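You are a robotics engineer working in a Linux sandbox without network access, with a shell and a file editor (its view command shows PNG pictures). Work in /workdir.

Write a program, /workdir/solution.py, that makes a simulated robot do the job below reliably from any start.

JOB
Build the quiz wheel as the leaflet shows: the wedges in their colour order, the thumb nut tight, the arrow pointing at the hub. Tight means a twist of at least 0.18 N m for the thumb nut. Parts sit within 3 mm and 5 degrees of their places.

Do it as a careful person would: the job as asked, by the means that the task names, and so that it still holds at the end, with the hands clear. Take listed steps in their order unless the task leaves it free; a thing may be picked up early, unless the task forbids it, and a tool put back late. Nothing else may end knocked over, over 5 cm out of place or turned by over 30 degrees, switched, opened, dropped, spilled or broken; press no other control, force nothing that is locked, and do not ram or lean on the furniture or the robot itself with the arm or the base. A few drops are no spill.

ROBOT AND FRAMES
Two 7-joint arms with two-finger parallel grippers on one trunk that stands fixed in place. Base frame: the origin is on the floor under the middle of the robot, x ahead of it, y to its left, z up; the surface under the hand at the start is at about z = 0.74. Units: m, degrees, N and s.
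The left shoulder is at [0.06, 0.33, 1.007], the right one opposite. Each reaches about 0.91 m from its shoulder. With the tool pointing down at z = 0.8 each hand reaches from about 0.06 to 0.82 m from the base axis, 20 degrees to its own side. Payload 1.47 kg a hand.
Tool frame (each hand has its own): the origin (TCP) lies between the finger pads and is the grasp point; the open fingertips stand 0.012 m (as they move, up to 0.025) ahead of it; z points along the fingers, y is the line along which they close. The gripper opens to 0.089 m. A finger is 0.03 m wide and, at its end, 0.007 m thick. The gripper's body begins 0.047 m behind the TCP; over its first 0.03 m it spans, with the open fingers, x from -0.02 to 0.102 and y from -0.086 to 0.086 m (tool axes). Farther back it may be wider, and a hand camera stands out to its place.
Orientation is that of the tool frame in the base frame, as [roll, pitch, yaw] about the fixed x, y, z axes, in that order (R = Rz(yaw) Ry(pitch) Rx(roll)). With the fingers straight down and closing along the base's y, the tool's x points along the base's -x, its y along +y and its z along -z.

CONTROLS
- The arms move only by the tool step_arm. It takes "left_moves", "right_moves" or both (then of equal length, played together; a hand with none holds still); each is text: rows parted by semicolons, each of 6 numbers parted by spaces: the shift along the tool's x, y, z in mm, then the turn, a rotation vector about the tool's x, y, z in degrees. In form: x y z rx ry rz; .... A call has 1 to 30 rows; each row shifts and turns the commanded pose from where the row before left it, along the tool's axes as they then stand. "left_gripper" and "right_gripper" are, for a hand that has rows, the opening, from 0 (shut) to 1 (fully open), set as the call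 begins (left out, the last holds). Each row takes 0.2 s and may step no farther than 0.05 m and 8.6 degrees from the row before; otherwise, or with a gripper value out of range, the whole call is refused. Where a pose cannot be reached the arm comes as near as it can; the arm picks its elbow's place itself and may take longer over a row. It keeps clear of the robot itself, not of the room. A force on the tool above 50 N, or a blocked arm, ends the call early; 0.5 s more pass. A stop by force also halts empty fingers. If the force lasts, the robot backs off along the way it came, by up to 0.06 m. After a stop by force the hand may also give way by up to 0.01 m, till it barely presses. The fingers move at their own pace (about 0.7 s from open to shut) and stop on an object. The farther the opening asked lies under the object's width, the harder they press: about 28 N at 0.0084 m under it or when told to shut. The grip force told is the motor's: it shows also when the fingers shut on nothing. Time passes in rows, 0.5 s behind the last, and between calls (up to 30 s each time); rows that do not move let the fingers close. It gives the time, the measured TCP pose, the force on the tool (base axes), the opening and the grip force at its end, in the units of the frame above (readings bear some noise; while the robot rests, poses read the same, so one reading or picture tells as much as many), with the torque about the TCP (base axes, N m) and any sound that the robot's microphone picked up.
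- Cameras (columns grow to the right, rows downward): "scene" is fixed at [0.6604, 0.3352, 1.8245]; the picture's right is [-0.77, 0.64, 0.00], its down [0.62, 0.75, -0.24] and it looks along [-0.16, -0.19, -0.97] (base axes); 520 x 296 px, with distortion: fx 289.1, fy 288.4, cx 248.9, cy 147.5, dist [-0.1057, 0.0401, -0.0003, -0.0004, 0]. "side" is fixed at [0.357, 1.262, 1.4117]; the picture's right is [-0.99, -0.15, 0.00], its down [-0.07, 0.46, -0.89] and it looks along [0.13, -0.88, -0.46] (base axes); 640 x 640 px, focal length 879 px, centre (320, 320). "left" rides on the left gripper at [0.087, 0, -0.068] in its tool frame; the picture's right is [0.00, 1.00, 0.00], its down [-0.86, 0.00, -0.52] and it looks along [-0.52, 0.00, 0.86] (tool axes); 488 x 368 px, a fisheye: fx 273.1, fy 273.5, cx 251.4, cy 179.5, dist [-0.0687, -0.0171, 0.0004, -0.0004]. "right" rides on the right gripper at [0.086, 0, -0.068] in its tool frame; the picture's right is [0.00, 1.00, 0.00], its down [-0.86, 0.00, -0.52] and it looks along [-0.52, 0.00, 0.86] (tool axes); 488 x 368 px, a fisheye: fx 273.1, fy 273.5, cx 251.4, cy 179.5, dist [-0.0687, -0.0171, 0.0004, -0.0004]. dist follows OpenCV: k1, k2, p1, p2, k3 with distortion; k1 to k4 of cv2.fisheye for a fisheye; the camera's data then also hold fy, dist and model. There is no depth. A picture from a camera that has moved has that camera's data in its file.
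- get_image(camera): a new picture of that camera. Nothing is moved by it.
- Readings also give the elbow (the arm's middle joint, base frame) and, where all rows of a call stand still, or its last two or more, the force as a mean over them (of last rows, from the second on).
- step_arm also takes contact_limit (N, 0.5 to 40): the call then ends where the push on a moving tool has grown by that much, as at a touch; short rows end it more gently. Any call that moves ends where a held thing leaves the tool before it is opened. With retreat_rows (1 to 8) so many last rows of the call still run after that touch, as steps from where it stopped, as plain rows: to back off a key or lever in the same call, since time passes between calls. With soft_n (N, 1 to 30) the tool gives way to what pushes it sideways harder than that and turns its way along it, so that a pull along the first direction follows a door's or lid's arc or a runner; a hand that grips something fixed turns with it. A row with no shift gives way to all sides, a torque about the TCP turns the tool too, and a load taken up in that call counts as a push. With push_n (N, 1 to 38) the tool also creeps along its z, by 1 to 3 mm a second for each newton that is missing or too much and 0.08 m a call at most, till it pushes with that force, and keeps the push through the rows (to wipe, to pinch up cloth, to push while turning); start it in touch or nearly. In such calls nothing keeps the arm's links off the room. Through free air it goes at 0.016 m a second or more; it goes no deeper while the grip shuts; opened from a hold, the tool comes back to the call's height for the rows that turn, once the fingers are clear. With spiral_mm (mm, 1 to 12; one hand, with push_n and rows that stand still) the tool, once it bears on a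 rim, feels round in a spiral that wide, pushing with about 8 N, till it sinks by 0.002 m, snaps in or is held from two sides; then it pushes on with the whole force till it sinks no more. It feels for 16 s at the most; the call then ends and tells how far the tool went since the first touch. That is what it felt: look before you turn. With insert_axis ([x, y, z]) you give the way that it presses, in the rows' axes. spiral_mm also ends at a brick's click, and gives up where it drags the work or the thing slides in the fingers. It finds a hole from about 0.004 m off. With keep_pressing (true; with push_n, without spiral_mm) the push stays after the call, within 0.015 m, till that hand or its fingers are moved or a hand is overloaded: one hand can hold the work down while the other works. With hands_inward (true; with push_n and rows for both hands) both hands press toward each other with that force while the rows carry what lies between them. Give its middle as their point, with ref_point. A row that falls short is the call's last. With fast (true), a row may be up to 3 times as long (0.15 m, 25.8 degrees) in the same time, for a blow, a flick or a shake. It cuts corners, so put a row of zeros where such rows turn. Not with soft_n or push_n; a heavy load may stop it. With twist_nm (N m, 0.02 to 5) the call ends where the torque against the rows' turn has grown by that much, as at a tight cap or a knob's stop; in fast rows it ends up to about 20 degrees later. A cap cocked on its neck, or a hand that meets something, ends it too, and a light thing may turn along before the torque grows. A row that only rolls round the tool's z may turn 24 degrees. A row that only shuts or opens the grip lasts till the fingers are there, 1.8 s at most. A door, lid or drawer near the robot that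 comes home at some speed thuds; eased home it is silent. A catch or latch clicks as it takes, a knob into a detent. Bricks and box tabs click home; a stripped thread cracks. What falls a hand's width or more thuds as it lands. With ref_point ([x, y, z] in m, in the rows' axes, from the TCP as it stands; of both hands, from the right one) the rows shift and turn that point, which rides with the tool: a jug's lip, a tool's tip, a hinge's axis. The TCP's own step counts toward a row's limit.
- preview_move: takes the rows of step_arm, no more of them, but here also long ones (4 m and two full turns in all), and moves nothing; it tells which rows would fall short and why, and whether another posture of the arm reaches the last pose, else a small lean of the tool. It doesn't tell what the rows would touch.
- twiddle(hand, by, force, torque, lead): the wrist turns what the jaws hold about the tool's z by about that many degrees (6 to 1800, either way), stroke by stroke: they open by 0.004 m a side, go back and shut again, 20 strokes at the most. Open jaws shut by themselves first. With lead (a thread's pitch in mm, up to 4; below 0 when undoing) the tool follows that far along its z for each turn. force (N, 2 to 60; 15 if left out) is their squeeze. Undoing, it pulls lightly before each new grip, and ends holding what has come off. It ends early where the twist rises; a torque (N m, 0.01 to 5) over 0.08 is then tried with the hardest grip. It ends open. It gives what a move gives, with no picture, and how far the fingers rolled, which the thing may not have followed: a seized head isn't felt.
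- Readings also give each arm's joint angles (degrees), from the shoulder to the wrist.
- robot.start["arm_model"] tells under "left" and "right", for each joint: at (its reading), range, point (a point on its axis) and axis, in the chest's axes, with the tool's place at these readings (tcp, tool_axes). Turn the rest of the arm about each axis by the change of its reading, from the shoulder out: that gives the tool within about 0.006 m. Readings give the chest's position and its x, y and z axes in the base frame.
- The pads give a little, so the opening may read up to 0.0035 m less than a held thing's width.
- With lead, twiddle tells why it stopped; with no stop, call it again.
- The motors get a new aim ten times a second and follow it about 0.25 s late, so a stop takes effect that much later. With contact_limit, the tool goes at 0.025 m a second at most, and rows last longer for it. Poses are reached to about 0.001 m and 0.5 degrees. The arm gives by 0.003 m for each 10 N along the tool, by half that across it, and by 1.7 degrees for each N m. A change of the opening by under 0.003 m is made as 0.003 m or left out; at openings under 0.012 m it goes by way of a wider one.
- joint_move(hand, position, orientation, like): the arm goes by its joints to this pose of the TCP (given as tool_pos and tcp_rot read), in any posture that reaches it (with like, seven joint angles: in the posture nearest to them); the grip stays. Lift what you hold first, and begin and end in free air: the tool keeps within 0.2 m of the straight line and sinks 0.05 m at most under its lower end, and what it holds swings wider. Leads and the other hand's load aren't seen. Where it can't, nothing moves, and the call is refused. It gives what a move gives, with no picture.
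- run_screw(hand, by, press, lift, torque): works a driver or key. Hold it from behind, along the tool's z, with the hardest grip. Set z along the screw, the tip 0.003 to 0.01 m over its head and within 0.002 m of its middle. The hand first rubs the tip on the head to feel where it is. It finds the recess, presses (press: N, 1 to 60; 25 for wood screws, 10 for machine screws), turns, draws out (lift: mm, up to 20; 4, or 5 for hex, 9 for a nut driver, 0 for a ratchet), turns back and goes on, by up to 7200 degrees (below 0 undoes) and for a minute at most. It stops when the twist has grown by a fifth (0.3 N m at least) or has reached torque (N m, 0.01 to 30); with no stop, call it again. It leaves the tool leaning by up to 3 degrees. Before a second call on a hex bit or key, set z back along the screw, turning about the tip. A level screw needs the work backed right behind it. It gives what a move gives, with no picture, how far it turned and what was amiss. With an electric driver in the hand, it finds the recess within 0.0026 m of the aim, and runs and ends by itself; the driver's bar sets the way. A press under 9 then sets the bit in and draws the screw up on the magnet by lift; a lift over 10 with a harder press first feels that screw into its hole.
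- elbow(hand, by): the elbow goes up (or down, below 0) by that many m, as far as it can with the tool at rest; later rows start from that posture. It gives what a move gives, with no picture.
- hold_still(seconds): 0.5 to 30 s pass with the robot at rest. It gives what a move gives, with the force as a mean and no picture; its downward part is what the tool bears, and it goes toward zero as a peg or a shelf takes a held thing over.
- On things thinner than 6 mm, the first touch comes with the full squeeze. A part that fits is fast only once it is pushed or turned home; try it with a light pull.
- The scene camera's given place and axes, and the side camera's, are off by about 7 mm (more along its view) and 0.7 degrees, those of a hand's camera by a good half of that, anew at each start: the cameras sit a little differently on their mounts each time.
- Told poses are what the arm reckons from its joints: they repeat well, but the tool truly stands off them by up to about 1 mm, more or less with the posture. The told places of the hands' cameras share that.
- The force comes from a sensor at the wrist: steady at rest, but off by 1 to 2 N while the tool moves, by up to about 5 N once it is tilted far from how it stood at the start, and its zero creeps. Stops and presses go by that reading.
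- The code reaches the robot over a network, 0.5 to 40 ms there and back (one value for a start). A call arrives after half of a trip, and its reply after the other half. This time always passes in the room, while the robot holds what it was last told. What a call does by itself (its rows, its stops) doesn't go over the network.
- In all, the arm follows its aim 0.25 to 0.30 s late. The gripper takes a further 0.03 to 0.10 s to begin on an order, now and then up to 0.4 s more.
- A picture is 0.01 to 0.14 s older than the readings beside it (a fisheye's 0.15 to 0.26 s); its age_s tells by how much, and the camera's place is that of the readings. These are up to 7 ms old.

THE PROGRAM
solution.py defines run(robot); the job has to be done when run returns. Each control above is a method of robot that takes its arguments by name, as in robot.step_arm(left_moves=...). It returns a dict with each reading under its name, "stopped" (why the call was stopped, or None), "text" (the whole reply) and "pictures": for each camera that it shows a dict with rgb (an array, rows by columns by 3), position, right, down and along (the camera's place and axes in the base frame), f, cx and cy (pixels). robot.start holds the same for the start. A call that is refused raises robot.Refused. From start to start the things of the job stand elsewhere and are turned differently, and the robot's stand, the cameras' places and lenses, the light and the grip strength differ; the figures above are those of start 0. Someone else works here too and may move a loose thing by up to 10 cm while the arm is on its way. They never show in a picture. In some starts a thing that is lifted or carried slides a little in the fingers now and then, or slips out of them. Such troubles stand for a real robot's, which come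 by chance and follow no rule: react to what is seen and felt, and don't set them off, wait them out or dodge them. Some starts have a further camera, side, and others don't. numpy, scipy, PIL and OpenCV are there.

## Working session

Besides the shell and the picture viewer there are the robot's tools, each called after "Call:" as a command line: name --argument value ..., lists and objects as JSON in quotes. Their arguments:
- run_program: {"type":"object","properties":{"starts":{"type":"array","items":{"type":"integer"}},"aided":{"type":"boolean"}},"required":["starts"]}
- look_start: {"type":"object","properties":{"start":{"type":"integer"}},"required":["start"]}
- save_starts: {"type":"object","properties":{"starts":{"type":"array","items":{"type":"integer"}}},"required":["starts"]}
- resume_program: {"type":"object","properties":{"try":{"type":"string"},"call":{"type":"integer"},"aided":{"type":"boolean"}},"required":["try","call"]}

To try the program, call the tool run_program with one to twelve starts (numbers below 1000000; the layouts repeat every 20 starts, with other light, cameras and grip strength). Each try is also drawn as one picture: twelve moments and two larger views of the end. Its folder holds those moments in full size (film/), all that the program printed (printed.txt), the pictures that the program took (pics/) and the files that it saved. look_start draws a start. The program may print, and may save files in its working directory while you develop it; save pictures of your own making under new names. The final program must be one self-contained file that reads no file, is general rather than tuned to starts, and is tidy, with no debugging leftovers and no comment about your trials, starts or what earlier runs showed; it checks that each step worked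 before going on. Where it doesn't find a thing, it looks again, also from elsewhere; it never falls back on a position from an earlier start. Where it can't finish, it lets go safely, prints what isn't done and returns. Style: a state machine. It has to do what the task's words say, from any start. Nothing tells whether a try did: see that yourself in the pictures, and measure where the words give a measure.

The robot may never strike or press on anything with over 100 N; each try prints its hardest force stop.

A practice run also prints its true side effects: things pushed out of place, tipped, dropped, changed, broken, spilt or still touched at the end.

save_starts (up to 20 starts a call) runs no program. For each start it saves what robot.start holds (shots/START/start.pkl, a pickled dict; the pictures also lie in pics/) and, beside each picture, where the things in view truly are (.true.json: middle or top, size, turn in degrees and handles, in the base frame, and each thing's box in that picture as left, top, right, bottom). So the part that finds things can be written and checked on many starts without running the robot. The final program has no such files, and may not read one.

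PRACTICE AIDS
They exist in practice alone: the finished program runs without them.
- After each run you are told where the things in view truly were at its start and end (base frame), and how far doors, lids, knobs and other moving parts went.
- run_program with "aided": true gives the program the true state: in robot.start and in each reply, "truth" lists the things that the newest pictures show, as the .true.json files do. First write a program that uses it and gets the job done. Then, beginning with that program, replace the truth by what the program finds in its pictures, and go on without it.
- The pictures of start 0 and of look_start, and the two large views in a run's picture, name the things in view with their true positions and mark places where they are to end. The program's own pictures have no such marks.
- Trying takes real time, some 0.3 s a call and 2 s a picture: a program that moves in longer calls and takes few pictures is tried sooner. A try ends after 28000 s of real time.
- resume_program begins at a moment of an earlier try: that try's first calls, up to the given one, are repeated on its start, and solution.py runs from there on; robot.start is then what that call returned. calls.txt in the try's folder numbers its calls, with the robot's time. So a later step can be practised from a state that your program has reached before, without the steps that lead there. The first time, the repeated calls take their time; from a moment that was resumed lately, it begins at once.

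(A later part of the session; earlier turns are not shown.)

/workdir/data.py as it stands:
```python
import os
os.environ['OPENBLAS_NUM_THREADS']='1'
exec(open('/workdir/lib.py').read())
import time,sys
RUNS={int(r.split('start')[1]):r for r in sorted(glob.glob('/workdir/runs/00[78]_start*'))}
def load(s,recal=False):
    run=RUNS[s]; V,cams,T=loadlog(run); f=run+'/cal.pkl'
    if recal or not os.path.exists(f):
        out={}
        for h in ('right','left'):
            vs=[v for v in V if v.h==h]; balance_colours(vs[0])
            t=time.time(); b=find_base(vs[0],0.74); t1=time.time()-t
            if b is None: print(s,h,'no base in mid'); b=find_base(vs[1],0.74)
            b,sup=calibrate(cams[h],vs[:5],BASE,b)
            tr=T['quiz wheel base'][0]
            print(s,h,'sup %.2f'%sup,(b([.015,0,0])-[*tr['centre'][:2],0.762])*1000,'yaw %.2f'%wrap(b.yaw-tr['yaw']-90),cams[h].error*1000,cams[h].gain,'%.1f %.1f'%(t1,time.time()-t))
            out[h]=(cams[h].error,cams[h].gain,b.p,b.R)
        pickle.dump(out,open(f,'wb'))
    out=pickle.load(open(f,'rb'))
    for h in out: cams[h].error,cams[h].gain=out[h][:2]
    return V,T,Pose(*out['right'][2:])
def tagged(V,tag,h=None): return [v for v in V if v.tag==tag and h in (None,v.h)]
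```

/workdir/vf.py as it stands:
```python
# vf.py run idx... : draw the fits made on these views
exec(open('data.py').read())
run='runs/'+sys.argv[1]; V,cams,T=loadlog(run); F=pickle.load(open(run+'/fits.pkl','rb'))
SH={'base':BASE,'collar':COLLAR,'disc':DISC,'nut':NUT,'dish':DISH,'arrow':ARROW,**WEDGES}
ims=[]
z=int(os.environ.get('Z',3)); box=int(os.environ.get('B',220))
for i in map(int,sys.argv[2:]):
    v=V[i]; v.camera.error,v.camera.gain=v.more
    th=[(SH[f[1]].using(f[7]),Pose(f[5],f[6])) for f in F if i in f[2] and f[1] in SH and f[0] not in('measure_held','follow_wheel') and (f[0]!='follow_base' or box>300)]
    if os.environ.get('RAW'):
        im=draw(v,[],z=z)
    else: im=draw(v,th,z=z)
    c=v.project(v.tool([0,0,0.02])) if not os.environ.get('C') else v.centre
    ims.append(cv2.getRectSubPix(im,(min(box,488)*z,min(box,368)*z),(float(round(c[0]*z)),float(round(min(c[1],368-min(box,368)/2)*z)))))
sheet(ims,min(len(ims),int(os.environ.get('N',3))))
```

View /workdir/runs/016_start0/film.png

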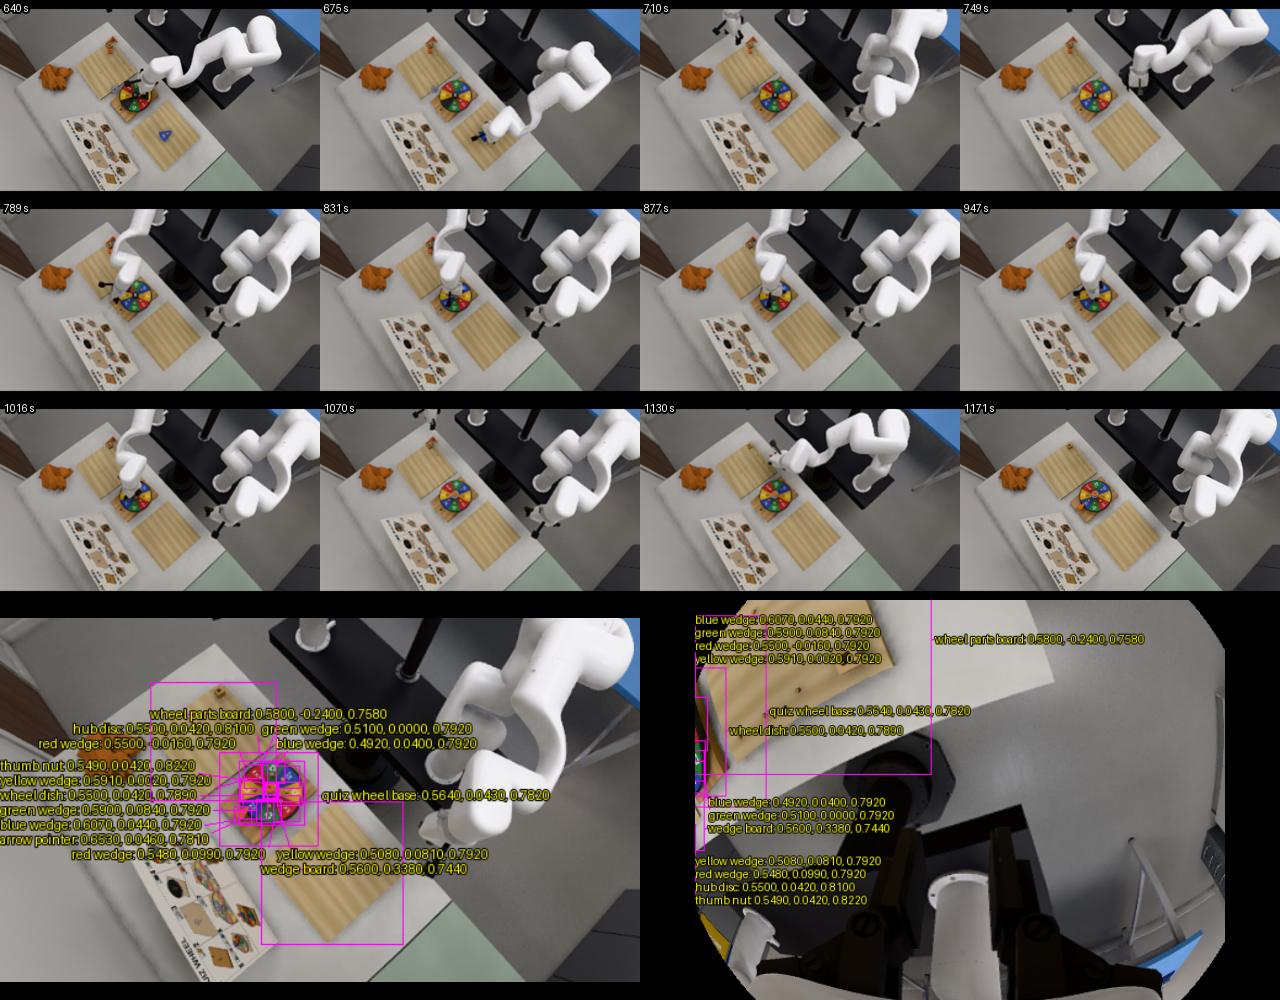

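```bash
cd /workdir; python3 - <<'EOF'
import pickle,json,glob
L=pickle.load(open('/workdir/runs/016_start0/log.pkl','rb'))
for i in (4,8,13,14):
    print(i,L[i][3]['left_tool_pos'],[t for t in L[i][2]['truth'] if any(k in t['name'] for k in ('arrow','nut','disc','base'))])
f=glob.glob('/workdir/shots/3/pics/*scene*.true.json')[0]; d=json.load(open(f)); print(type(d), d.keys() if isinstance(d,dict) else len(d))
for t in (d if isinstance(d,list) else d[list(d)[0]]):
    if any(k in t['name'] for k in ('arrow','base','nut')): print(t)
EOF
```

```text
4 [0.3503, 0.4404, 1.0006] [{'name': 'quiz wheel base', 'centre': [0.564, 0.043, 0.782], 'size': [0.17, 0.26, 0.084], 'yaw': -88.0, 'tilt': 0, 'foot_top_z': [0.74, 0.823]}, {'name': 'hub disc', 'centre': [0.55, 0.042, 0.81], 'size': [0.046, 0.046, 0.009], 'yaw': 46.0, 'tilt': 0, 'foot_top_z': [0.805, 0.814]}, {'name': 'arrow pointer', 'centre': [0.431, -0.375, 0.755], 'size': [0.028, 0.05, 0.074], 'yaw': -56.0, 'tilt': 99, 'foot_top_z': [0.727, 0.782]}, {'name': 'thumb nut', 'centre': [0.549, 0.042, 0.822], 'size': [0.032, 0.032, 0.016], 'yaw': -135.0, 'tilt': 0, 'foot_top_z': [0.814, 0.83]}]
8 [0.3503, 0.4405, 1.0006] [{'name': 'quiz wheel base', 'centre': [0.564, 0.043, 0.782], 'size': [0.17, 0.26, 0.084], 'yaw': -88.0, 'tilt': 0, 'foot_top_z': [0.74, 0.823]}, {'name': 'hub disc', 'centre': [0.55, 0.042, 0.81], 'size': [0.046, 0.046, 0.009], 'yaw': 46.0, 'tilt': 0, 'foot_top_z': [0.805, 0.814]}, {'name': 'arrow pointer', 'centre': [0.431, -0.375, 0.755], 'size': [0.028, 0.05, 0.074], 'yaw': -56.0, 'tilt': 99, 'foot_top_z': [0.727, 0.782]}, {'name': 'thumb nut', 'centre': [0.549, 0.042, 0.822], 'size': [0.032, 0.032, 0.016], 'yaw': -135.0, 'tilt': 0, 'foot_top_z': [0.814, 0.83]}]
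13 [0.6767, 0.0468, 0.8592] [{'name': 'quiz wheel base', 'centre': [0.564, 0.043, 0.782], 'size': [0.17, 0.26, 0.084], 'yaw': -88.0, 'tilt': 0, 'foot_top_z': [0.74, 0.823]}, {'name': 'hub disc', 'centre': [0.55, 0.042, 0.81], 'size': [0.046, 0.046, 0.009], 'yaw': 46.0, 'tilt': 0, 'foot_top_z': [0.805, 0.814]}, {'name': 'arrow pointer', 'centre': [0.657, 0.046, 0.815], 'size': [0.028, 0.05, 0.074], 'yaw': -88.0, 'tilt': 2, 'foot_top_z': [0.777, 0.853]}, {'name': 'thumb nut', 'centre': [0.549, 0.042, 0.822], 'size': [0.032, 0.032, 0.016], 'yaw': -135.0, 'tilt': 0, 'foot_top_z': [0.814, 0.83]}]
14 [0.5141, 0.0645, 0.9085] [{'name': 'quiz wheel base', 'centre': [0.564, 0.043, 0.782], 'size': [0.17, 0.26, 0.084], 'yaw': -88.0, 'tilt': 0, 'foot_top_z': [0.74, 0.823]}, {'name': 'hub disc', 'centre': [0.55, 0.042, 0.81], 'size': [0.046, 0.046, 0.009], 'yaw': 46.0, 'tilt': 0, 'foot_top_z': [0.805, 0.814]}, {'name': 'arrow pointer', 'centre': [0.653, 0.046, 0.781], 'size': [0.028, 0.05, 0.074], 'yaw': -88.0, 'tilt': 2, 'foot_top_z': [0.743, 0.819]}, {'name': 'thumb nut', 'centre': [0.549, 0.042, 0.822], 'size': [0.032, 0.032, 0.016], 'yaw': -135.0, 'tilt': 0, 'foot_top_z': [0.814, 0.83]}]
<class 'dict'> dict_keys(['time_s', 'things'])Traceback (most recent call last):
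  File "<stdin>", line 6, in <module>
TypeError: 'float' object is not iterable
```

```bash
cd /workdir && B=488 Z=2 N=2 C=1 python3 vf.py 016_start0 9 12 13 14
```

```text
(no output)
```

View /workdir/v/a.png

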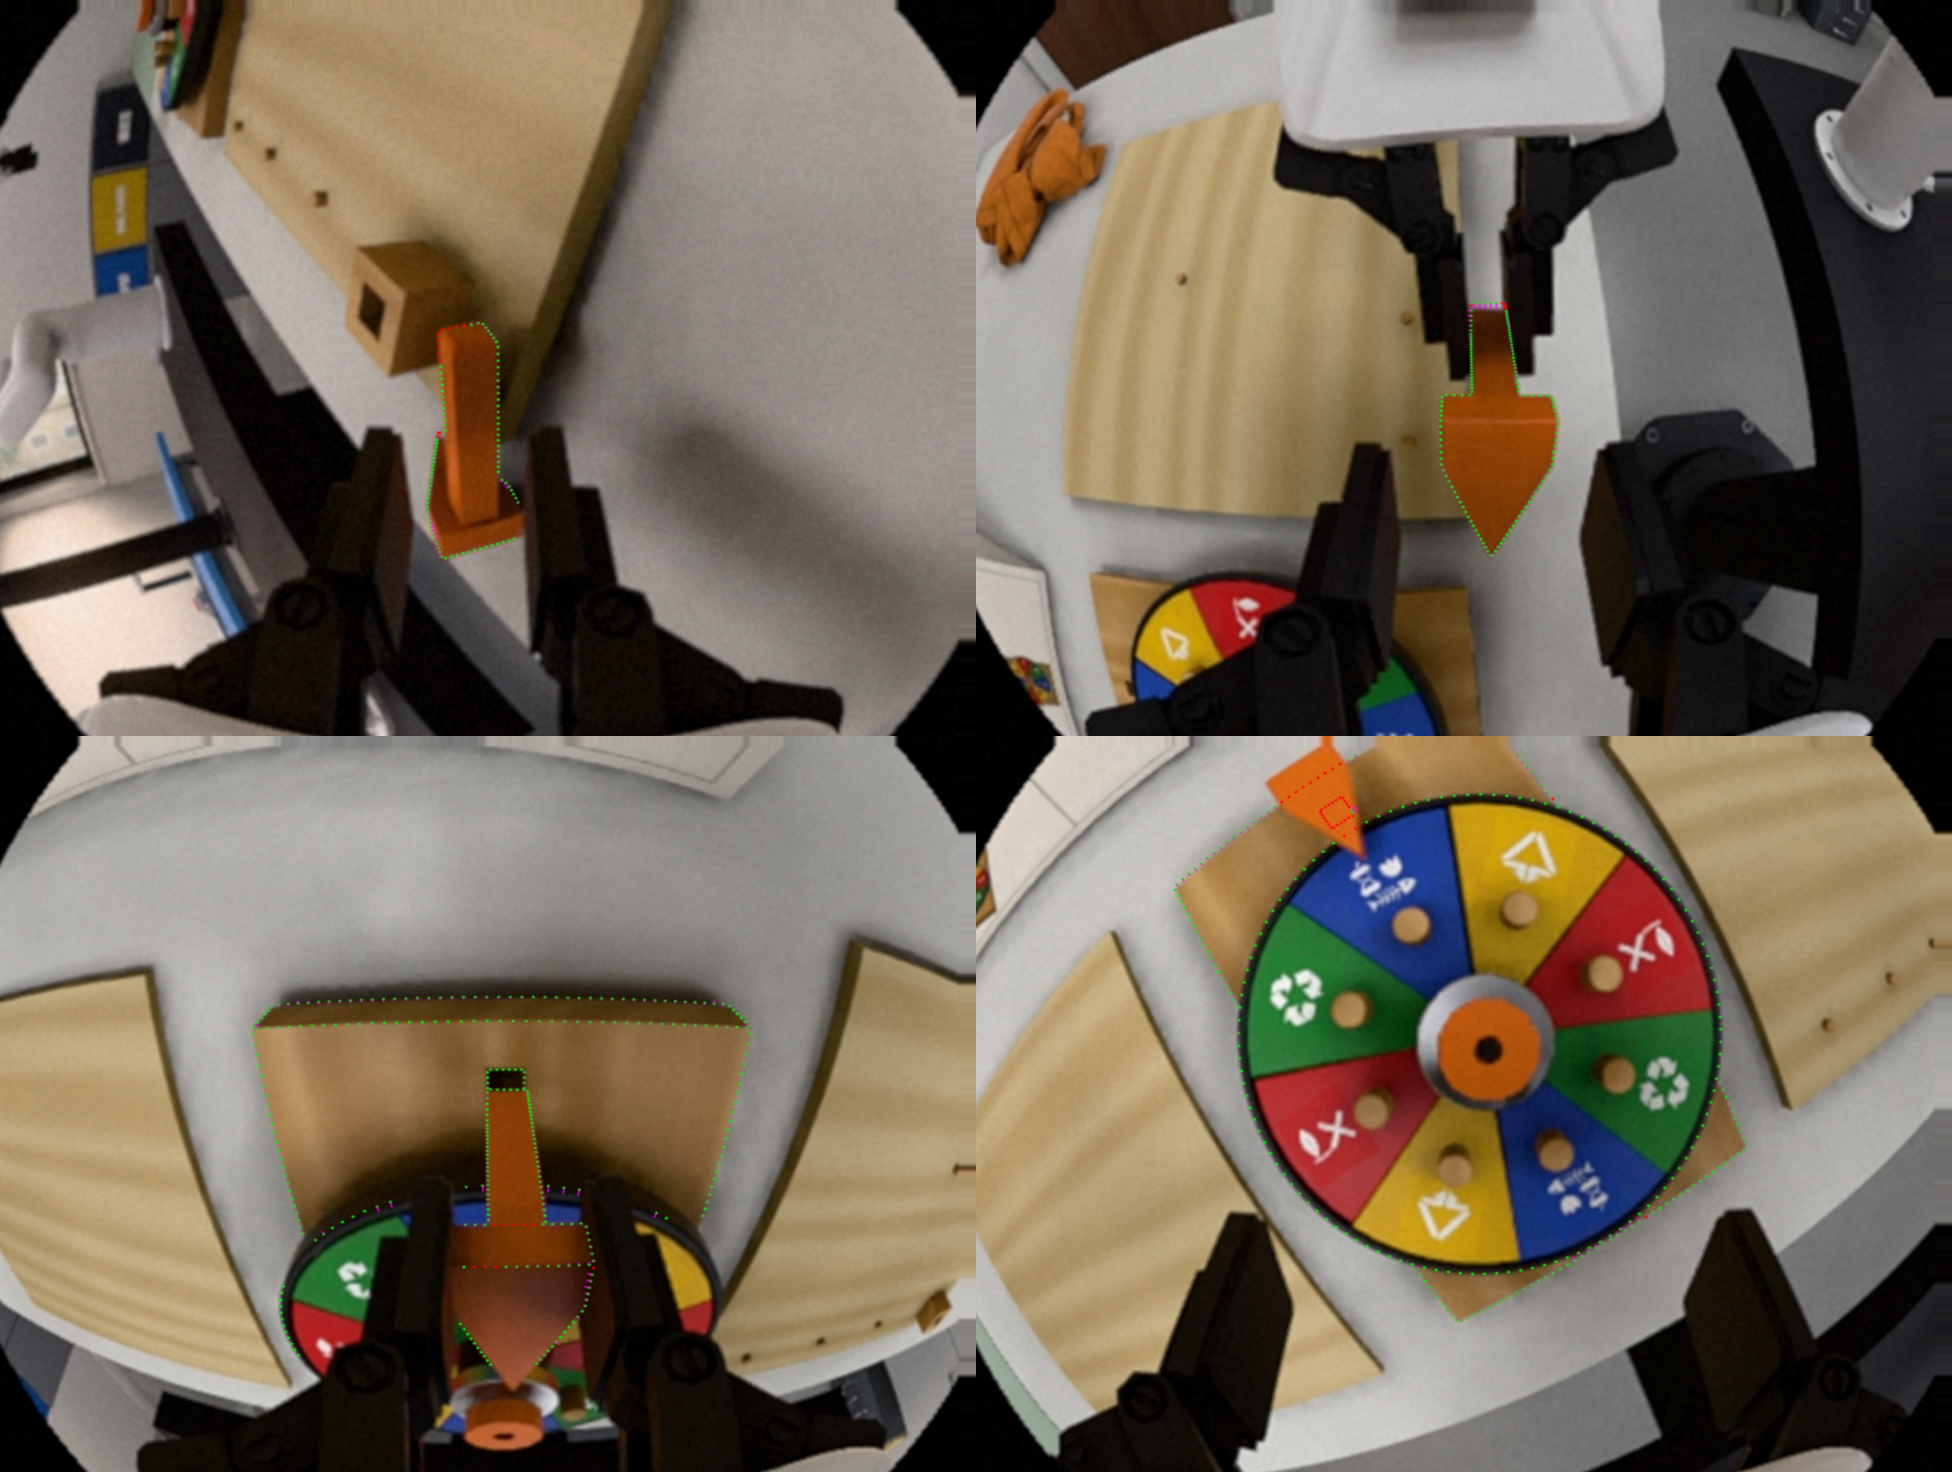

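```bash
cd /workdir; wc -l src/*.py; cat dev_x.py; cat dev_run.py; cat dev_hook.py; cat build.sh
```

```text
  154 src/a_geom.py
  200 src/b_arm.py
   95 src/c_view.py
  211 src/d_fit.py
   64 src/e_parts.py
  193 src/f_find.py
  123 src/g_plan.py
  102 src/h_bench.py
  422 src/i_skills.py
  194 src/j_job.py
 1758 total

def _truth(j,name):
    r=j.rig.robot.get_image(camera='right'); _N[0]+=1
    _say('      truth',[(t['name'][:9],t['centre'],t['yaw'],t['tilt']) for t in r['truth'] if any(n in t['name'] for n in name)])
def _experiment(j):
    part=j.parts['nut']
    arm=j.fetch_for(part,on_axle(STUD_HEIGHT))
    place=j.aim_at(arm,on_axle(STUD_HEIGHT),STUD_HEIGHT)
    _say('axle',_mm(j.bench.bases[arm].p),'tool',_ps(arm.tool)); _truth(j,['nut','base'])
    arm.feel(j.tool_for(arm,place,-0.006),force=3,step=0.001); _say(_ps(j.held_place(arm))); _truth(j,['nut','base'])
    j.press_down(arm,4); _say(_ps(j.held_place(arm))); _truth(j,['nut','base'])
    for k in range(3):
        j.roll_nut(arm,40,push_n=4); _truth(j,['nut','base'])
    arm.feel(arm.aim.shifted(0.004*Z),force=4,step=0.001); _truth(j,['nut','base'])
    arm.set_opening(0.042); _truth(j,['nut','base'])
    top=j.bench.bases[arm](0*Z); g=Pose([*top[:2],arm.tool.p[2]],hand_axes(arm.bearing(top))); arm.go(g); arm.settle(g); _say('tool',_ps(arm.tool))
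    for k in range(8):
        s=j.rig.call('twiddle',hand='right',by=480,lead=1.25,torque=0.28); _say(j.rig.reading['text'][:200].replace('\n',' / ')) if k==0 else 0; _truth(j,['nut','base'])
        if s: break
    arm.resync(); arm.set_opening(0)
    for k in range(2):
        j.roll_nut(arm,24,twist_nm=0.3); _truth(j,['nut','base'])
    j.bench.built[part]=Pose(NUT_SEAT*Z); j.let_go(arm); j.look_at_base(arm)
    j.bench.loose[j.parts['arrow']]=[]
    j.work(State.ARROW)


def run(robot):
    _START[0]=robot.start
    try:
        Job(robot).work()
    except Exception as e:
        _say(_tb.format_exc()); print(repr(e))
    finally:
        _dump()


import pickle as _pk, time as _time, traceback as _tb
np.set_printoptions(precision=2,suppress=True,linewidth=200)
_VERB=0; _LOG=[]; _TAG=['']; _TXT=[]; _N=[0]
def _say(*a): _TXT.append(' '.join(str(x) for x in a))
def _mm(p): return np.round(np.array(p)*1000,1)
def _ps(p): return '%s yaw %.1f tilt %.1f'%(_mm(p.p),p.yaw,p.tilt) if p is not None else None
def _dev_look(self):
    self.rig.call("hold_still", seconds=0.5)
    r=self.rig.robot.get_image(camera=self.hand); _N[0]+=1
    _LOG.append((_TAG[0],self.hand,r,{k:v for k,v in self.rig.reading.items() if k not in('text','truth')},self.camera.error.copy(),self.camera.gain.copy()))
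    v=View(r["pictures"][self.hand], self.camera, self.tool, self.width); v.index=len(_LOG)-1
    _say('   look #%d'%v.index,self.hand)
    return v
Arm.look=_dev_look
_call=Rig.call
def _dev_call(self,control,**a):
    s=_call(self,control,**a); _N[0]+=1; r=self.reading
    special=s or control not in('step_arm','hold_still') or any(k in a for k in('push_n','twist_nm')) or a.get('contact_limit',6)!=6
    if special:
        h=a.get('hand') or ('left' if 'left_moves' in a else 'right')
        _say('   call',_N[0],control,h,{k:v for k,v in a.items() if not k.endswith('moves') and k not in('insert_axis','like','position','orientation','hand')},'->',s.replace('the force on the tool changed by as much as was asked','touch').split('; the commanded')[0].replace('stopped in ','').replace(' hand)',')'),_mm(r[h+'_tool_pos']),'F',r[h+'_force'],'T',r[h+'_ft_torque'],'w',r[h+'_grip_width'],'t',r['time_s'])
        extra=[l for l in r['text'].split('\n') if l and not l.startswith(('left_','right_','left joints','right joints','chest','time_s','truth','stopped'))]
        if extra and (control=='twiddle' or 'push_n' in a or s): _say('      text:',' / '.join(extra)[:400])
    return s
Rig.call=_dev_call
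_fit=fit_shape
_SH0={id(BASE):'base',id(COLLAR):'collar',id(DISC):'disc',id(NUT):'nut',id(DISH):'dish',id(ARROW):'arrow',**{id(v):k for k,v in WEDGES.items()}}
_FITS=[]
_SH={id(s.prisms):_SH0[id(s)] for s in (BASE,COLLAR,DISC,NUT,DISH,ARROW,*WEDGES.values())}
def _nm(s): return _SH.get(id(s.prisms)) if isinstance(s,Shape) else 'group%d'%len(s.members)
def fit_shape(shape,guess,views,*a,**k):
    f=_fit(shape,guess,views,*a,**k)
    import sys as _s
    who=_s._getframe(1).f_code.co_name
    if not who.startswith(('find_','<')) and not (who=='measure_held' and len(a)<2):
        d=guess.inverse()@f.pose
        if who=='fit_built': who=_s._getframe(2).f_code.co_name
        if who not in('follow_wheel','review') or f.support<0.75: _say('   fit',who,_nm(shape),'sup %.2f n%d'%(f.support,f.count),'moved',_mm(f.pose.p-guess.p),np.degrees(spin_of(f.pose.R@guess.R.T)).round(1))
        for m,p in shape.members: _FITS.append((who,_SH.get(id(m.prisms)),[v.index for v in views],(guess@p).p,(guess@p).R,(f.pose@p).p,(f.pose@p).R,m.edges))
    return f
def _wrap(cls,name,show=None):
    f=getattr(cls,name)
    def g(self,*a,**k):
        t=_time.process_time(); _TAG[0]=name
        try: r=f(self,*a,**k)
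        except Setback as e: _say(' ',name,'SETBACK',e); raise
        if name!='follow_wheel' or self.bench.wheel: _say(' ',name,'call',_N[0],'cpu %.1f'%(_time.process_time()-t),show(self,r,*a) if show else '')
        return r
    setattr(cls,name,g)
_wrap(Observer,'learn_base',lambda s,r,a:(a.hand,_ps(s.bench.bases[a])))
_wrap(Observer,'overlook',lambda s,r,spot,parts,*a:(_mm(spot).round(),_ps(s.bench.board),{p.name:[_mm(x.p).round() for x in s.bench.loose[p]] for p in parts}))
_wrap(Observer,'look_closely',lambda s,r,p,*a:(p.name,r and _ps(r[1])))
_wrap(Worker,'plan_grip',lambda s,g,a,p,pose,q:(g.kind,'cost %.1f lean %.0f roll %.0f open %.0f'%(g.cost,180-(pose@g.tool).tilt,a.roll(pose@g.tool),g.opening*1000)))
_wrap(Worker,'take',lambda s,r,a,p,pose,g,*x:(p.name,a.width,_mm(s.held[a].pose.p-g.in_hand.p)))
def _hp(s,r,a,v):
    h=s.held[a]; n=h.grip.in_hand; _FITS.append(('held',_SH[id(h.part.shape.prisms)],[v.index],(v.tool@n).p,(v.tool@n).R,(v.tool@h.pose).p,(v.tool@h.pose).R,'all'))
    return _mm(h.pose.p-n.p),np.degrees(spin_of(h.pose.R@n.R.T)).round(1),a.width
_wrap(Worker,'measure_held',_hp)
_wrap(Observer,'follow_wheel',lambda s,r,*a:{k:'%.1f/%.1f'%(wrap(heading(p(0.02*X))-45*(k+1)),wrap(p.yaw-heading(p.p))) for k,p in sorted(s.bench.wheel.items())})
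_wrap(Worker,'feel_top',lambda s,r,*a:_mm(r))
_lg=Worker.let_go
def _let_go(self,arm,*a):
    _say('  let_go',self.held[arm].part.name,_ps(self.held_place(arm)),'F',arm.read('force'),'call',_N[0]); _lg(self,arm,*a)
Worker.let_go=_let_go
_SNAP={}
def _pp(p): return None if p is None else (p.p.tolist(),p.R.tolist())
def _snap(j,state):
    b=j.bench
    _SNAP[_N[0]]=dict(state=state,table=float(b.table),middle=None if b.middle is None else b.middle.tolist(),board=_pp(b.board),bases={a.hand:_pp(p) for a,p in b.bases.items()},loose={k.name:[_pp(p) for p in v] for k,v in b.loose.items()},built=[(k.name,_pp(p)) for k,p in b.built.items()]+[(k,_pp(p)) for k,p in b.wheel.items()],
      arms={a.hand:(a.camera.error.tolist(),a.camera.gain.tolist(),_pp(a.aim),h and (h.part.name,h.part.grips.index(h.grip),_pp(h.pose),_pp(h.origin))) for a,h in j.held.items()},start={k:v for k,v in _START[0].items() if k in('arm_model','chest position','chest axes')},n=_N[0])
_START=[None]
def _restore(robot,s):
    for k,v in s['start'].items(): robot.start[k]=v
    _START[0]=robot.start; j=Job(robot); b=j.bench; P=lambda q:q and Pose(*q); _N[0]=s['n']
    b.table=s['table']; b.middle=np.array(s['middle']); b.board=P(s['board']); b.bases={getattr(j,h):P(p) for h,p in s['bases'].items()}
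    b.loose={j.parts[k]:[P(p) for p in v] for k,v in s['loose'].items()}; b.built={j.parts[k]:P(p) for k,p in s['built'] if k in('collar','dish','disc','nut','arrow')}; b.wheel={(k if isinstance(k,int) else i-2):P(p) for i,(k,p) in enumerate(s['built']) if k not in('collar','dish','disc','nut','arrow')}
    for h,(e,g,aim,held) in s['arms'].items():
        a=getattr(j,h); a.camera.error=np.array(e); a.camera.gain=np.array(g); a.aim=P(aim); a.samples=3
        if held:
            p=j.parts[held[0]]; j.held[a]=Held(p,p.grips[held[1]],P(held[3])); j.held[a].pose=P(held[2])
    return j
def _state(name):
    f=getattr(Job,name.lower())
    def g(self):
        _snap(self,name); _say('STATE',name,'call',_N[0],'t',self.rig.reading['time_s'])
        try: return f(self)
        except Setback as e: _say('SETBACK',name,e); raise
    setattr(Job,name.lower(),g)
for _s in State:
    if _s is not State.DONE: _state(_s.name)
def _dump():
    _pk.dump(_LOG,open('log.pkl','wb')); _pk.dump(_FITS,open('fits.pkl','wb')); _pk.dump(_SNAP,open('snap.pkl','wb')); open('trace.txt','w').write('\n'.join(_TXT)+'\n')
#!/bin/sh
# build.sh [extra dev files]
cat src/[a-z]_*.py "$@" > solution.py && python3 -m py_compile solution.py && wc -l solution.py
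```

```bash
cd /workdir; cat src/a_geom.py src/b_arm.py
```

```text
import enum
import functools
import itertools

import cv2
import numpy as np
from scipy import ndimage
from scipy.spatial import cKDTree
from scipy.spatial.transform import Rotation

X, Y, Z = np.eye(3)


# ---------------------------------------------------------------- geometry

def unit(v):
    return v / np.maximum(np.linalg.norm(v, axis=-1, keepdims=True), 1e-12)


def spin(vector):
    """Rotation matrix of a rotation vector in radians."""
    return cv2.Rodrigues(np.asarray(vector, float))[0]


def turn(axis, degrees):
    return spin(np.asarray(axis) * np.radians(degrees))


def spin_of(matrix):
    return Rotation.from_matrix(matrix).as_rotvec()


def align(a, b):
    """The least rotation that takes direction a to direction b."""
    normal = np.cross(a, b)
    if np.linalg.norm(normal) < 1e-9 and a @ b < 0:
        return turn(unit(np.cross(a, [0.36, 0.48, 0.8])), 180)
    return spin(unit(normal) * np.arctan2(np.linalg.norm(normal), a @ b))


def angle_between(a, b):
    return np.degrees(np.arctan2(np.linalg.norm(np.cross(a, b)), a @ b))


def heading(v):
    return np.degrees(np.arctan2(v[1], v[0]))


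def along(degrees):
    return turn(Z, degrees)[:, 0]


def wrap(degrees, period=360):
    return (degrees + period / 2) % period - period / 2


def flat_distance(a, b):
    return np.linalg.norm((np.asarray(a) - np.asarray(b))[..., :2], axis=-1)


class Pose:
    """A rigid placement: position p, and axes as the columns of R."""

    def __init__(self, p=(0, 0, 0), R=np.eye(3)):
        self.p = np.array(p, float)
        self.R = np.array(R, float)

    def __matmul__(self, other):
        return Pose(self.p + self.R @ other.p, self.R @ other.R)

    def __call__(self, points):
        return np.asarray(points) @ self.R.T + self.p

    def inverse(self):
        return Pose(-self.R.T @ self.p, self.R.T)

    def shifted(self, by):
        return Pose(self.p + by, self.R)

    def nudged(self, step):
        """Shifted by step[:3] and turned about its origin by step[3:], in the outer axes."""
        return Pose(self.p + step[:3], spin(step[3:6]) @ self.R)

    def levelled(self):
        return Pose(self.p, turn(Z, self.yaw))

    def toward(self, other, share):
        return Pose(self.p + share * (other.p - self.p),
                    self.R @ spin(share * spin_of(self.R.T @ other.R)))

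    def gap(self, other):
        """Distance in metres and angle in degrees to another pose."""
        return (np.linalg.norm(self.p - other.p),
                np.degrees(np.linalg.norm(spin_of(self.R.T @ other.R))))

    @property
    def yaw(self):
        return heading(self.R[:, 0])

    @property
    def tilt(self):
        return angle_between(self.R[:, 2], Z)


def circle(radius, count=48):
    angles = np.arange(count) * 2 * np.pi / count
    return radius * np.c_[np.cos(angles), np.sin(angles)]


def rectangle(x0, x1, y0, y1):
    return np.array([[x0, y0], [x1, y0], [x1, y1], [x0, y1]])


class Prism:
    """A convex outline (anticlockwise) drawn out along z, with sample points on its edges."""

    def __init__(self, outline, z0, z1, step=0.002, hole=False):
        outline = np.asarray(outline, float)
        n = len(outline)
        sides = np.roll(outline, -1, 0) - outline
        outward = unit(np.c_[sides[:, 1], -sides[:, 0], np.zeros(n)])
        self.hole, self.height = hole, z1 - z0
        self.normals = np.vstack([outward, Z, -Z])
        self.offsets = np.r_[(outward[:, :2] * outline).sum(1), z1, -z0]
        self.corners = np.vstack([np.c_[outline, np.full(n, z)] for z in (z0, z1)])
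        rows = []
        for i in range(n):
            j = (i + 1) % n
            low, high = self.corners[i], self.corners[n + i]
            for a, b, faces in ((high, self.corners[n + j], (i, n)),
                                (low, self.corners[j], (i, n + 1)),
                                (low, high, (i, (i - 1) % n))):
                count = max(1, round(np.linalg.norm(b - a) / step))
                rows += [np.r_[a + (b - a) * (k + 0.5) / count, unit(b - a), faces]
                         for k in range(count)]
        rows = np.array(rows)
        self.points, self.tangents = rows[:, :3], rows[:, 3:6]
        self.faces = rows[:, 6:].astype(int)
        self.bulge = unit(self.normals[self.faces].sum(1))
        self.on_top = self.faces[:, 1] == n
        self.upright = self.faces[:, 1] < n

    def entry(self, eye, points):
        """Where the rays from eye (0) through the points (1) enter; inf where they miss."""
        rate = (points - eye) @ self.normals.T
        rate[np.abs(rate) < 1e-12] = 1e-12
        t = (self.offsets - self.normals @ eye) / rate
        enter = np.where(rate < 0, t, 0).max(1)
        leave = np.where(rate > 0, t, np.inf).min(1)
        return np.where(enter < leave, enter, np.inf)

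    def depth(self, points):
        """How far inside the points are; negative outside."""
        return (self.offsets - points @ self.normals.T).min(-1)


# ---------------------------------------------------------------- the arms

class Setback(Exception):
    """A step did not work out; the state machine may try it again."""


FULL_OPENING = 0.089
STILL = "0 0 0 0 0 0"
FELL_SHORT = "the arm fell short"
DOWN = np.diag([1.0, -1.0, -1.0])
CAMERA_PLACE = np.array([0.087, 0.0, -0.068])
LINE_OF_SIGHT = turn(Y, -24) @ Z        # clear of the fingers, near the picture's middle


def hand_axes(yaw, lean=0.0):
    """Fingers down with the camera toward yaw; lean swings the fingertips that way too."""
    return turn(Z, yaw) @ DOWN @ turn(Y, lean)


class Rig:
    """The robot and its newest readings."""

    def __init__(self, robot):
        self.robot, self.reading = robot, robot.start

    def call(self, control, **arguments):
        try:
            self.reading = getattr(self.robot, control)(**arguments)
        except self.robot.Refused as refusal:
            raise Setback(f"{control} was refused: {refusal}") from refusal
        return self.reading.get("stopped") or ""


class Arm:
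    """One arm: its kinematics, its moves and its camera."""

    def __init__(self, rig, hand):
        self.rig, self.hand, self.camera = rig, hand, Camera()
        start = rig.robot.start
        model = start["arm_model"][hand]
        chest = Pose(start["chest position"], np.array(start["chest axes"]).T)
        self.zero, self.limits = np.array(model["at"]), np.array(model["range"])
        self.pivots = chest(model["point"])
        self.axes = unit(np.array(model["axis"]) @ chest.R.T)
        self.zero_tool = chest @ Pose(model["tcp"], np.array(model["tool_axes"]).T)
        self.shoulder = self.pivots[0]
        self.side = np.sign(self.shoulder[1])
        self.resync()

    def read(self, name):
        return np.array(self.rig.reading[f"{self.hand}_{name}"], float)

    @property
    def tool(self):
        axes = Rotation.from_euler("xyz", self.read("tcp_rot"), degrees=True).as_matrix()
        return Pose(self.read("tool_pos"), axes)

    @property
    def width(self):
        return float(self.read("grip_width"))

    def bearing(self, point):
        return heading(np.asarray(point) - self.shoulder)

    def forward(self, joints):
        link, pivots, axes = Pose(), [], []
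        for pivot, axis, change in zip(self.pivots, self.axes, joints - self.zero):
            pivots.append(link(pivot))
            axes.append(link.R @ axis)
            rotation = turn(axis, change)
            link = link @ Pose(pivot - rotation @ pivot, rotation)
        return link @ self.zero_tool, np.array(pivots), np.array(axes)

    def posture(self, goal):
        """Elbow-up joint angles for a tool pose, or None if it is out of easy reach."""
        first = -self.side * self.bearing(goal.p)
        joints = np.array([first, 10, 5, 110, 0, 60, self.side * self.roll(goal)], float)
        low, high = self.limits.T.copy()
        low[3], low[6], high[6] = 32, -400, 400
        for count in range(60):
            tool, pivots, axes = self.forward(joints)
            error = np.r_[goal.p - tool.p, 0.3 * spin_of(goal.R @ tool.R.T)]
            if np.linalg.norm(error) < 5e-4 and count > 5:
                joints[6] = wrap(joints[6])
                easy = abs(joints[2]) < 75 and joints[5] > 15 and abs(joints[6]) < 155
                return joints if easy else None
            jacobian = np.vstack([np.cross(axes, tool.p - pivots).T, 0.3 * axes.T])
            if joints[3] >= high[3] and count > 5:
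                jacobian[:, 3] = 0
            inverse = jacobian.T @ np.linalg.inv(jacobian @ jacobian.T + 1e-4 * np.eye(6))
            step = np.degrees(inverse @ error)
            joints = np.clip(joints + step * min(1, 20 / np.abs(step).max()), low, high)
        return None

    def roll(self, pose):
        """How far the camera is turned from pointing away from the shoulder."""
        upright = align(pose.R[:, 2], -Z) @ pose.R
        return wrap(heading(upright[:, 0]) - self.bearing(pose.p))

    def line(self, start, goal, step):
        """Poses along a straight line, rolling the way round that the last joint allows."""
        leans = [spin_of(align(-Z, pose.R[:, 2])) for pose in (start, goal)]
        yaws = [self.bearing(pose.p) + self.roll(pose) for pose in (start, goal)]
        if start.gap(goal)[1] < 20:
            yaws[1] = yaws[0] + wrap(yaws[1] - yaws[0])
        degrees = abs(yaws[1] - yaws[0]) + np.degrees(np.linalg.norm(leans[1] - leans[0]))
        count = int(max(1, np.ceil(start.gap(goal)[0] / step), np.ceil(degrees / 8)))
        return [Pose(start.p + s * (goal.p - start.p),
                     spin(leans[0] + s * (leans[1] - leans[0]))
                     @ hand_axes(yaws[0] + s * (yaws[1] - yaws[0])))
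                for s in np.arange(1, count + 1) / count]

    def vantage(self, spot, distance, roll=0.0, lean=0.0):
        """A pose from which the camera sees the spot from that distance. The hand tilts in
        toward the shoulder or out as it must, to stay within reach."""
        bearing, inward = self.bearing(spot), 30 * ramp(flat_distance(spot, self.shoulder), 0.40, 0.18)
        for tilt in sorted(range(-40, 41, 5), key=abs):
            axes = turn(along(bearing + 90), inward + tilt) @ hand_axes(bearing + roll, lean)
            pose = Pose(spot - axes @ (CAMERA_PLACE + distance * LINE_OF_SIGHT), axes)
            if self.posture(pose) is not None:
                return pose
        raise Setback(f"the {self.hand} hand cannot look at {np.round(spot, 2)}")

    def resync(self):
        """Take the measured pose for the commanded one."""
        self.aim, self.samples = self.tool, 1

    def step(self, rows, opening=None, **options):
        arguments = {f"{self.hand}_moves": ";".join(rows), **options}
        if opening is not None:
            arguments[f"{self.hand}_gripper"] = float(np.clip(opening / FULL_OPENING, 0, 1))
        return self.rig.call("step_arm", **arguments)

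    def follow(self, poses, opening=None, **options):
        """Go through the poses. Gives the reason if the robot stopped on the way."""
        for first in range(0, len(poses), 28):
            rows = []
            for pose in poses[first:first + 28]:
                move = self.aim.inverse() @ pose
                rows.append(" ".join(f"{value:.4f}" for value in
                                     np.r_[move.p * 1000, np.degrees(spin_of(move.R))]))
                self.aim = pose
            stopped = self.step(rows + [STILL], opening, **options)
            distance, angle = self.aim.gap(self.tool)
            if stopped or distance > 0.004 or angle > 2.5:
                self.resync()
                return stopped or FELL_SHORT
            if distance > 0.0015:
                self.samples = 0
            if np.linalg.norm(self.read("force")) < 4:
                self.samples = min(self.samples + 1, 5)
                self.aim = self.aim.toward(self.tool, 1 / self.samples)
        return ""

    def route(self, goals, step):
        """Poses along straight lines from goal to goal."""
        poses = [self.aim]
        for goal in goals:
            if goal is goals[-1] or max(poses[-1].gap(goal)) > 1e-5:
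                poses += self.line(poses[-1], goal, step)
        return poses[1:]

    def go(self, *goals, opening=None, step=0.035):
        """Move through free air. An arm that only fell short gets a second try."""
        stopped = self.follow(self.route(goals, step), opening)
        if stopped == FELL_SHORT and self.aim.gap(goals[-1])[0] < 0.02:
            stopped = self.follow(self.route(goals[-1:], step))
        if stopped:
            raise Setback(f"{self.hand} hand: {stopped}")

    def settle(self, goal):
        """Go to a nearby pose, and make up for what the arm lands off it."""
        self.go(goal, step=0.01)
        for _ in range(2):
            if flat_distance(self.tool.p, goal.p) > 0.0003:
                self.go(self.aim.shifted((goal.p - self.tool.p) * [1, 1, 0]))

    def feel(self, *goals, force=4, step=0.002):
        """Move slowly till the hand meets something; tells whether it did."""
        return bool(self.follow(self.route(goals, step), contact_limit=force))

    def set_opening(self, opening):
        self.step([STILL] * 3, opening)

    def swing_to(self, goal):
        """Go by the joints, high above the table, into the elbow-up posture."""
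        orientation = Rotation.from_matrix(goal.R).as_euler("xyz", degrees=True)
        stopped = self.rig.call("joint_move", hand=self.hand, position=goal.p.tolist(),
                                orientation=orientation.tolist(),
                                like=self.posture(goal).tolist())
        self.resync()
        if stopped:
            raise Setback(f"{self.hand} arm: {stopped}")

    def look(self):
        self.rig.call("hold_still", seconds=0.5)
        picture = self.rig.robot.get_image(camera=self.hand)["pictures"][self.hand]
        return View(picture, self.camera, self.tool, self.width)
```

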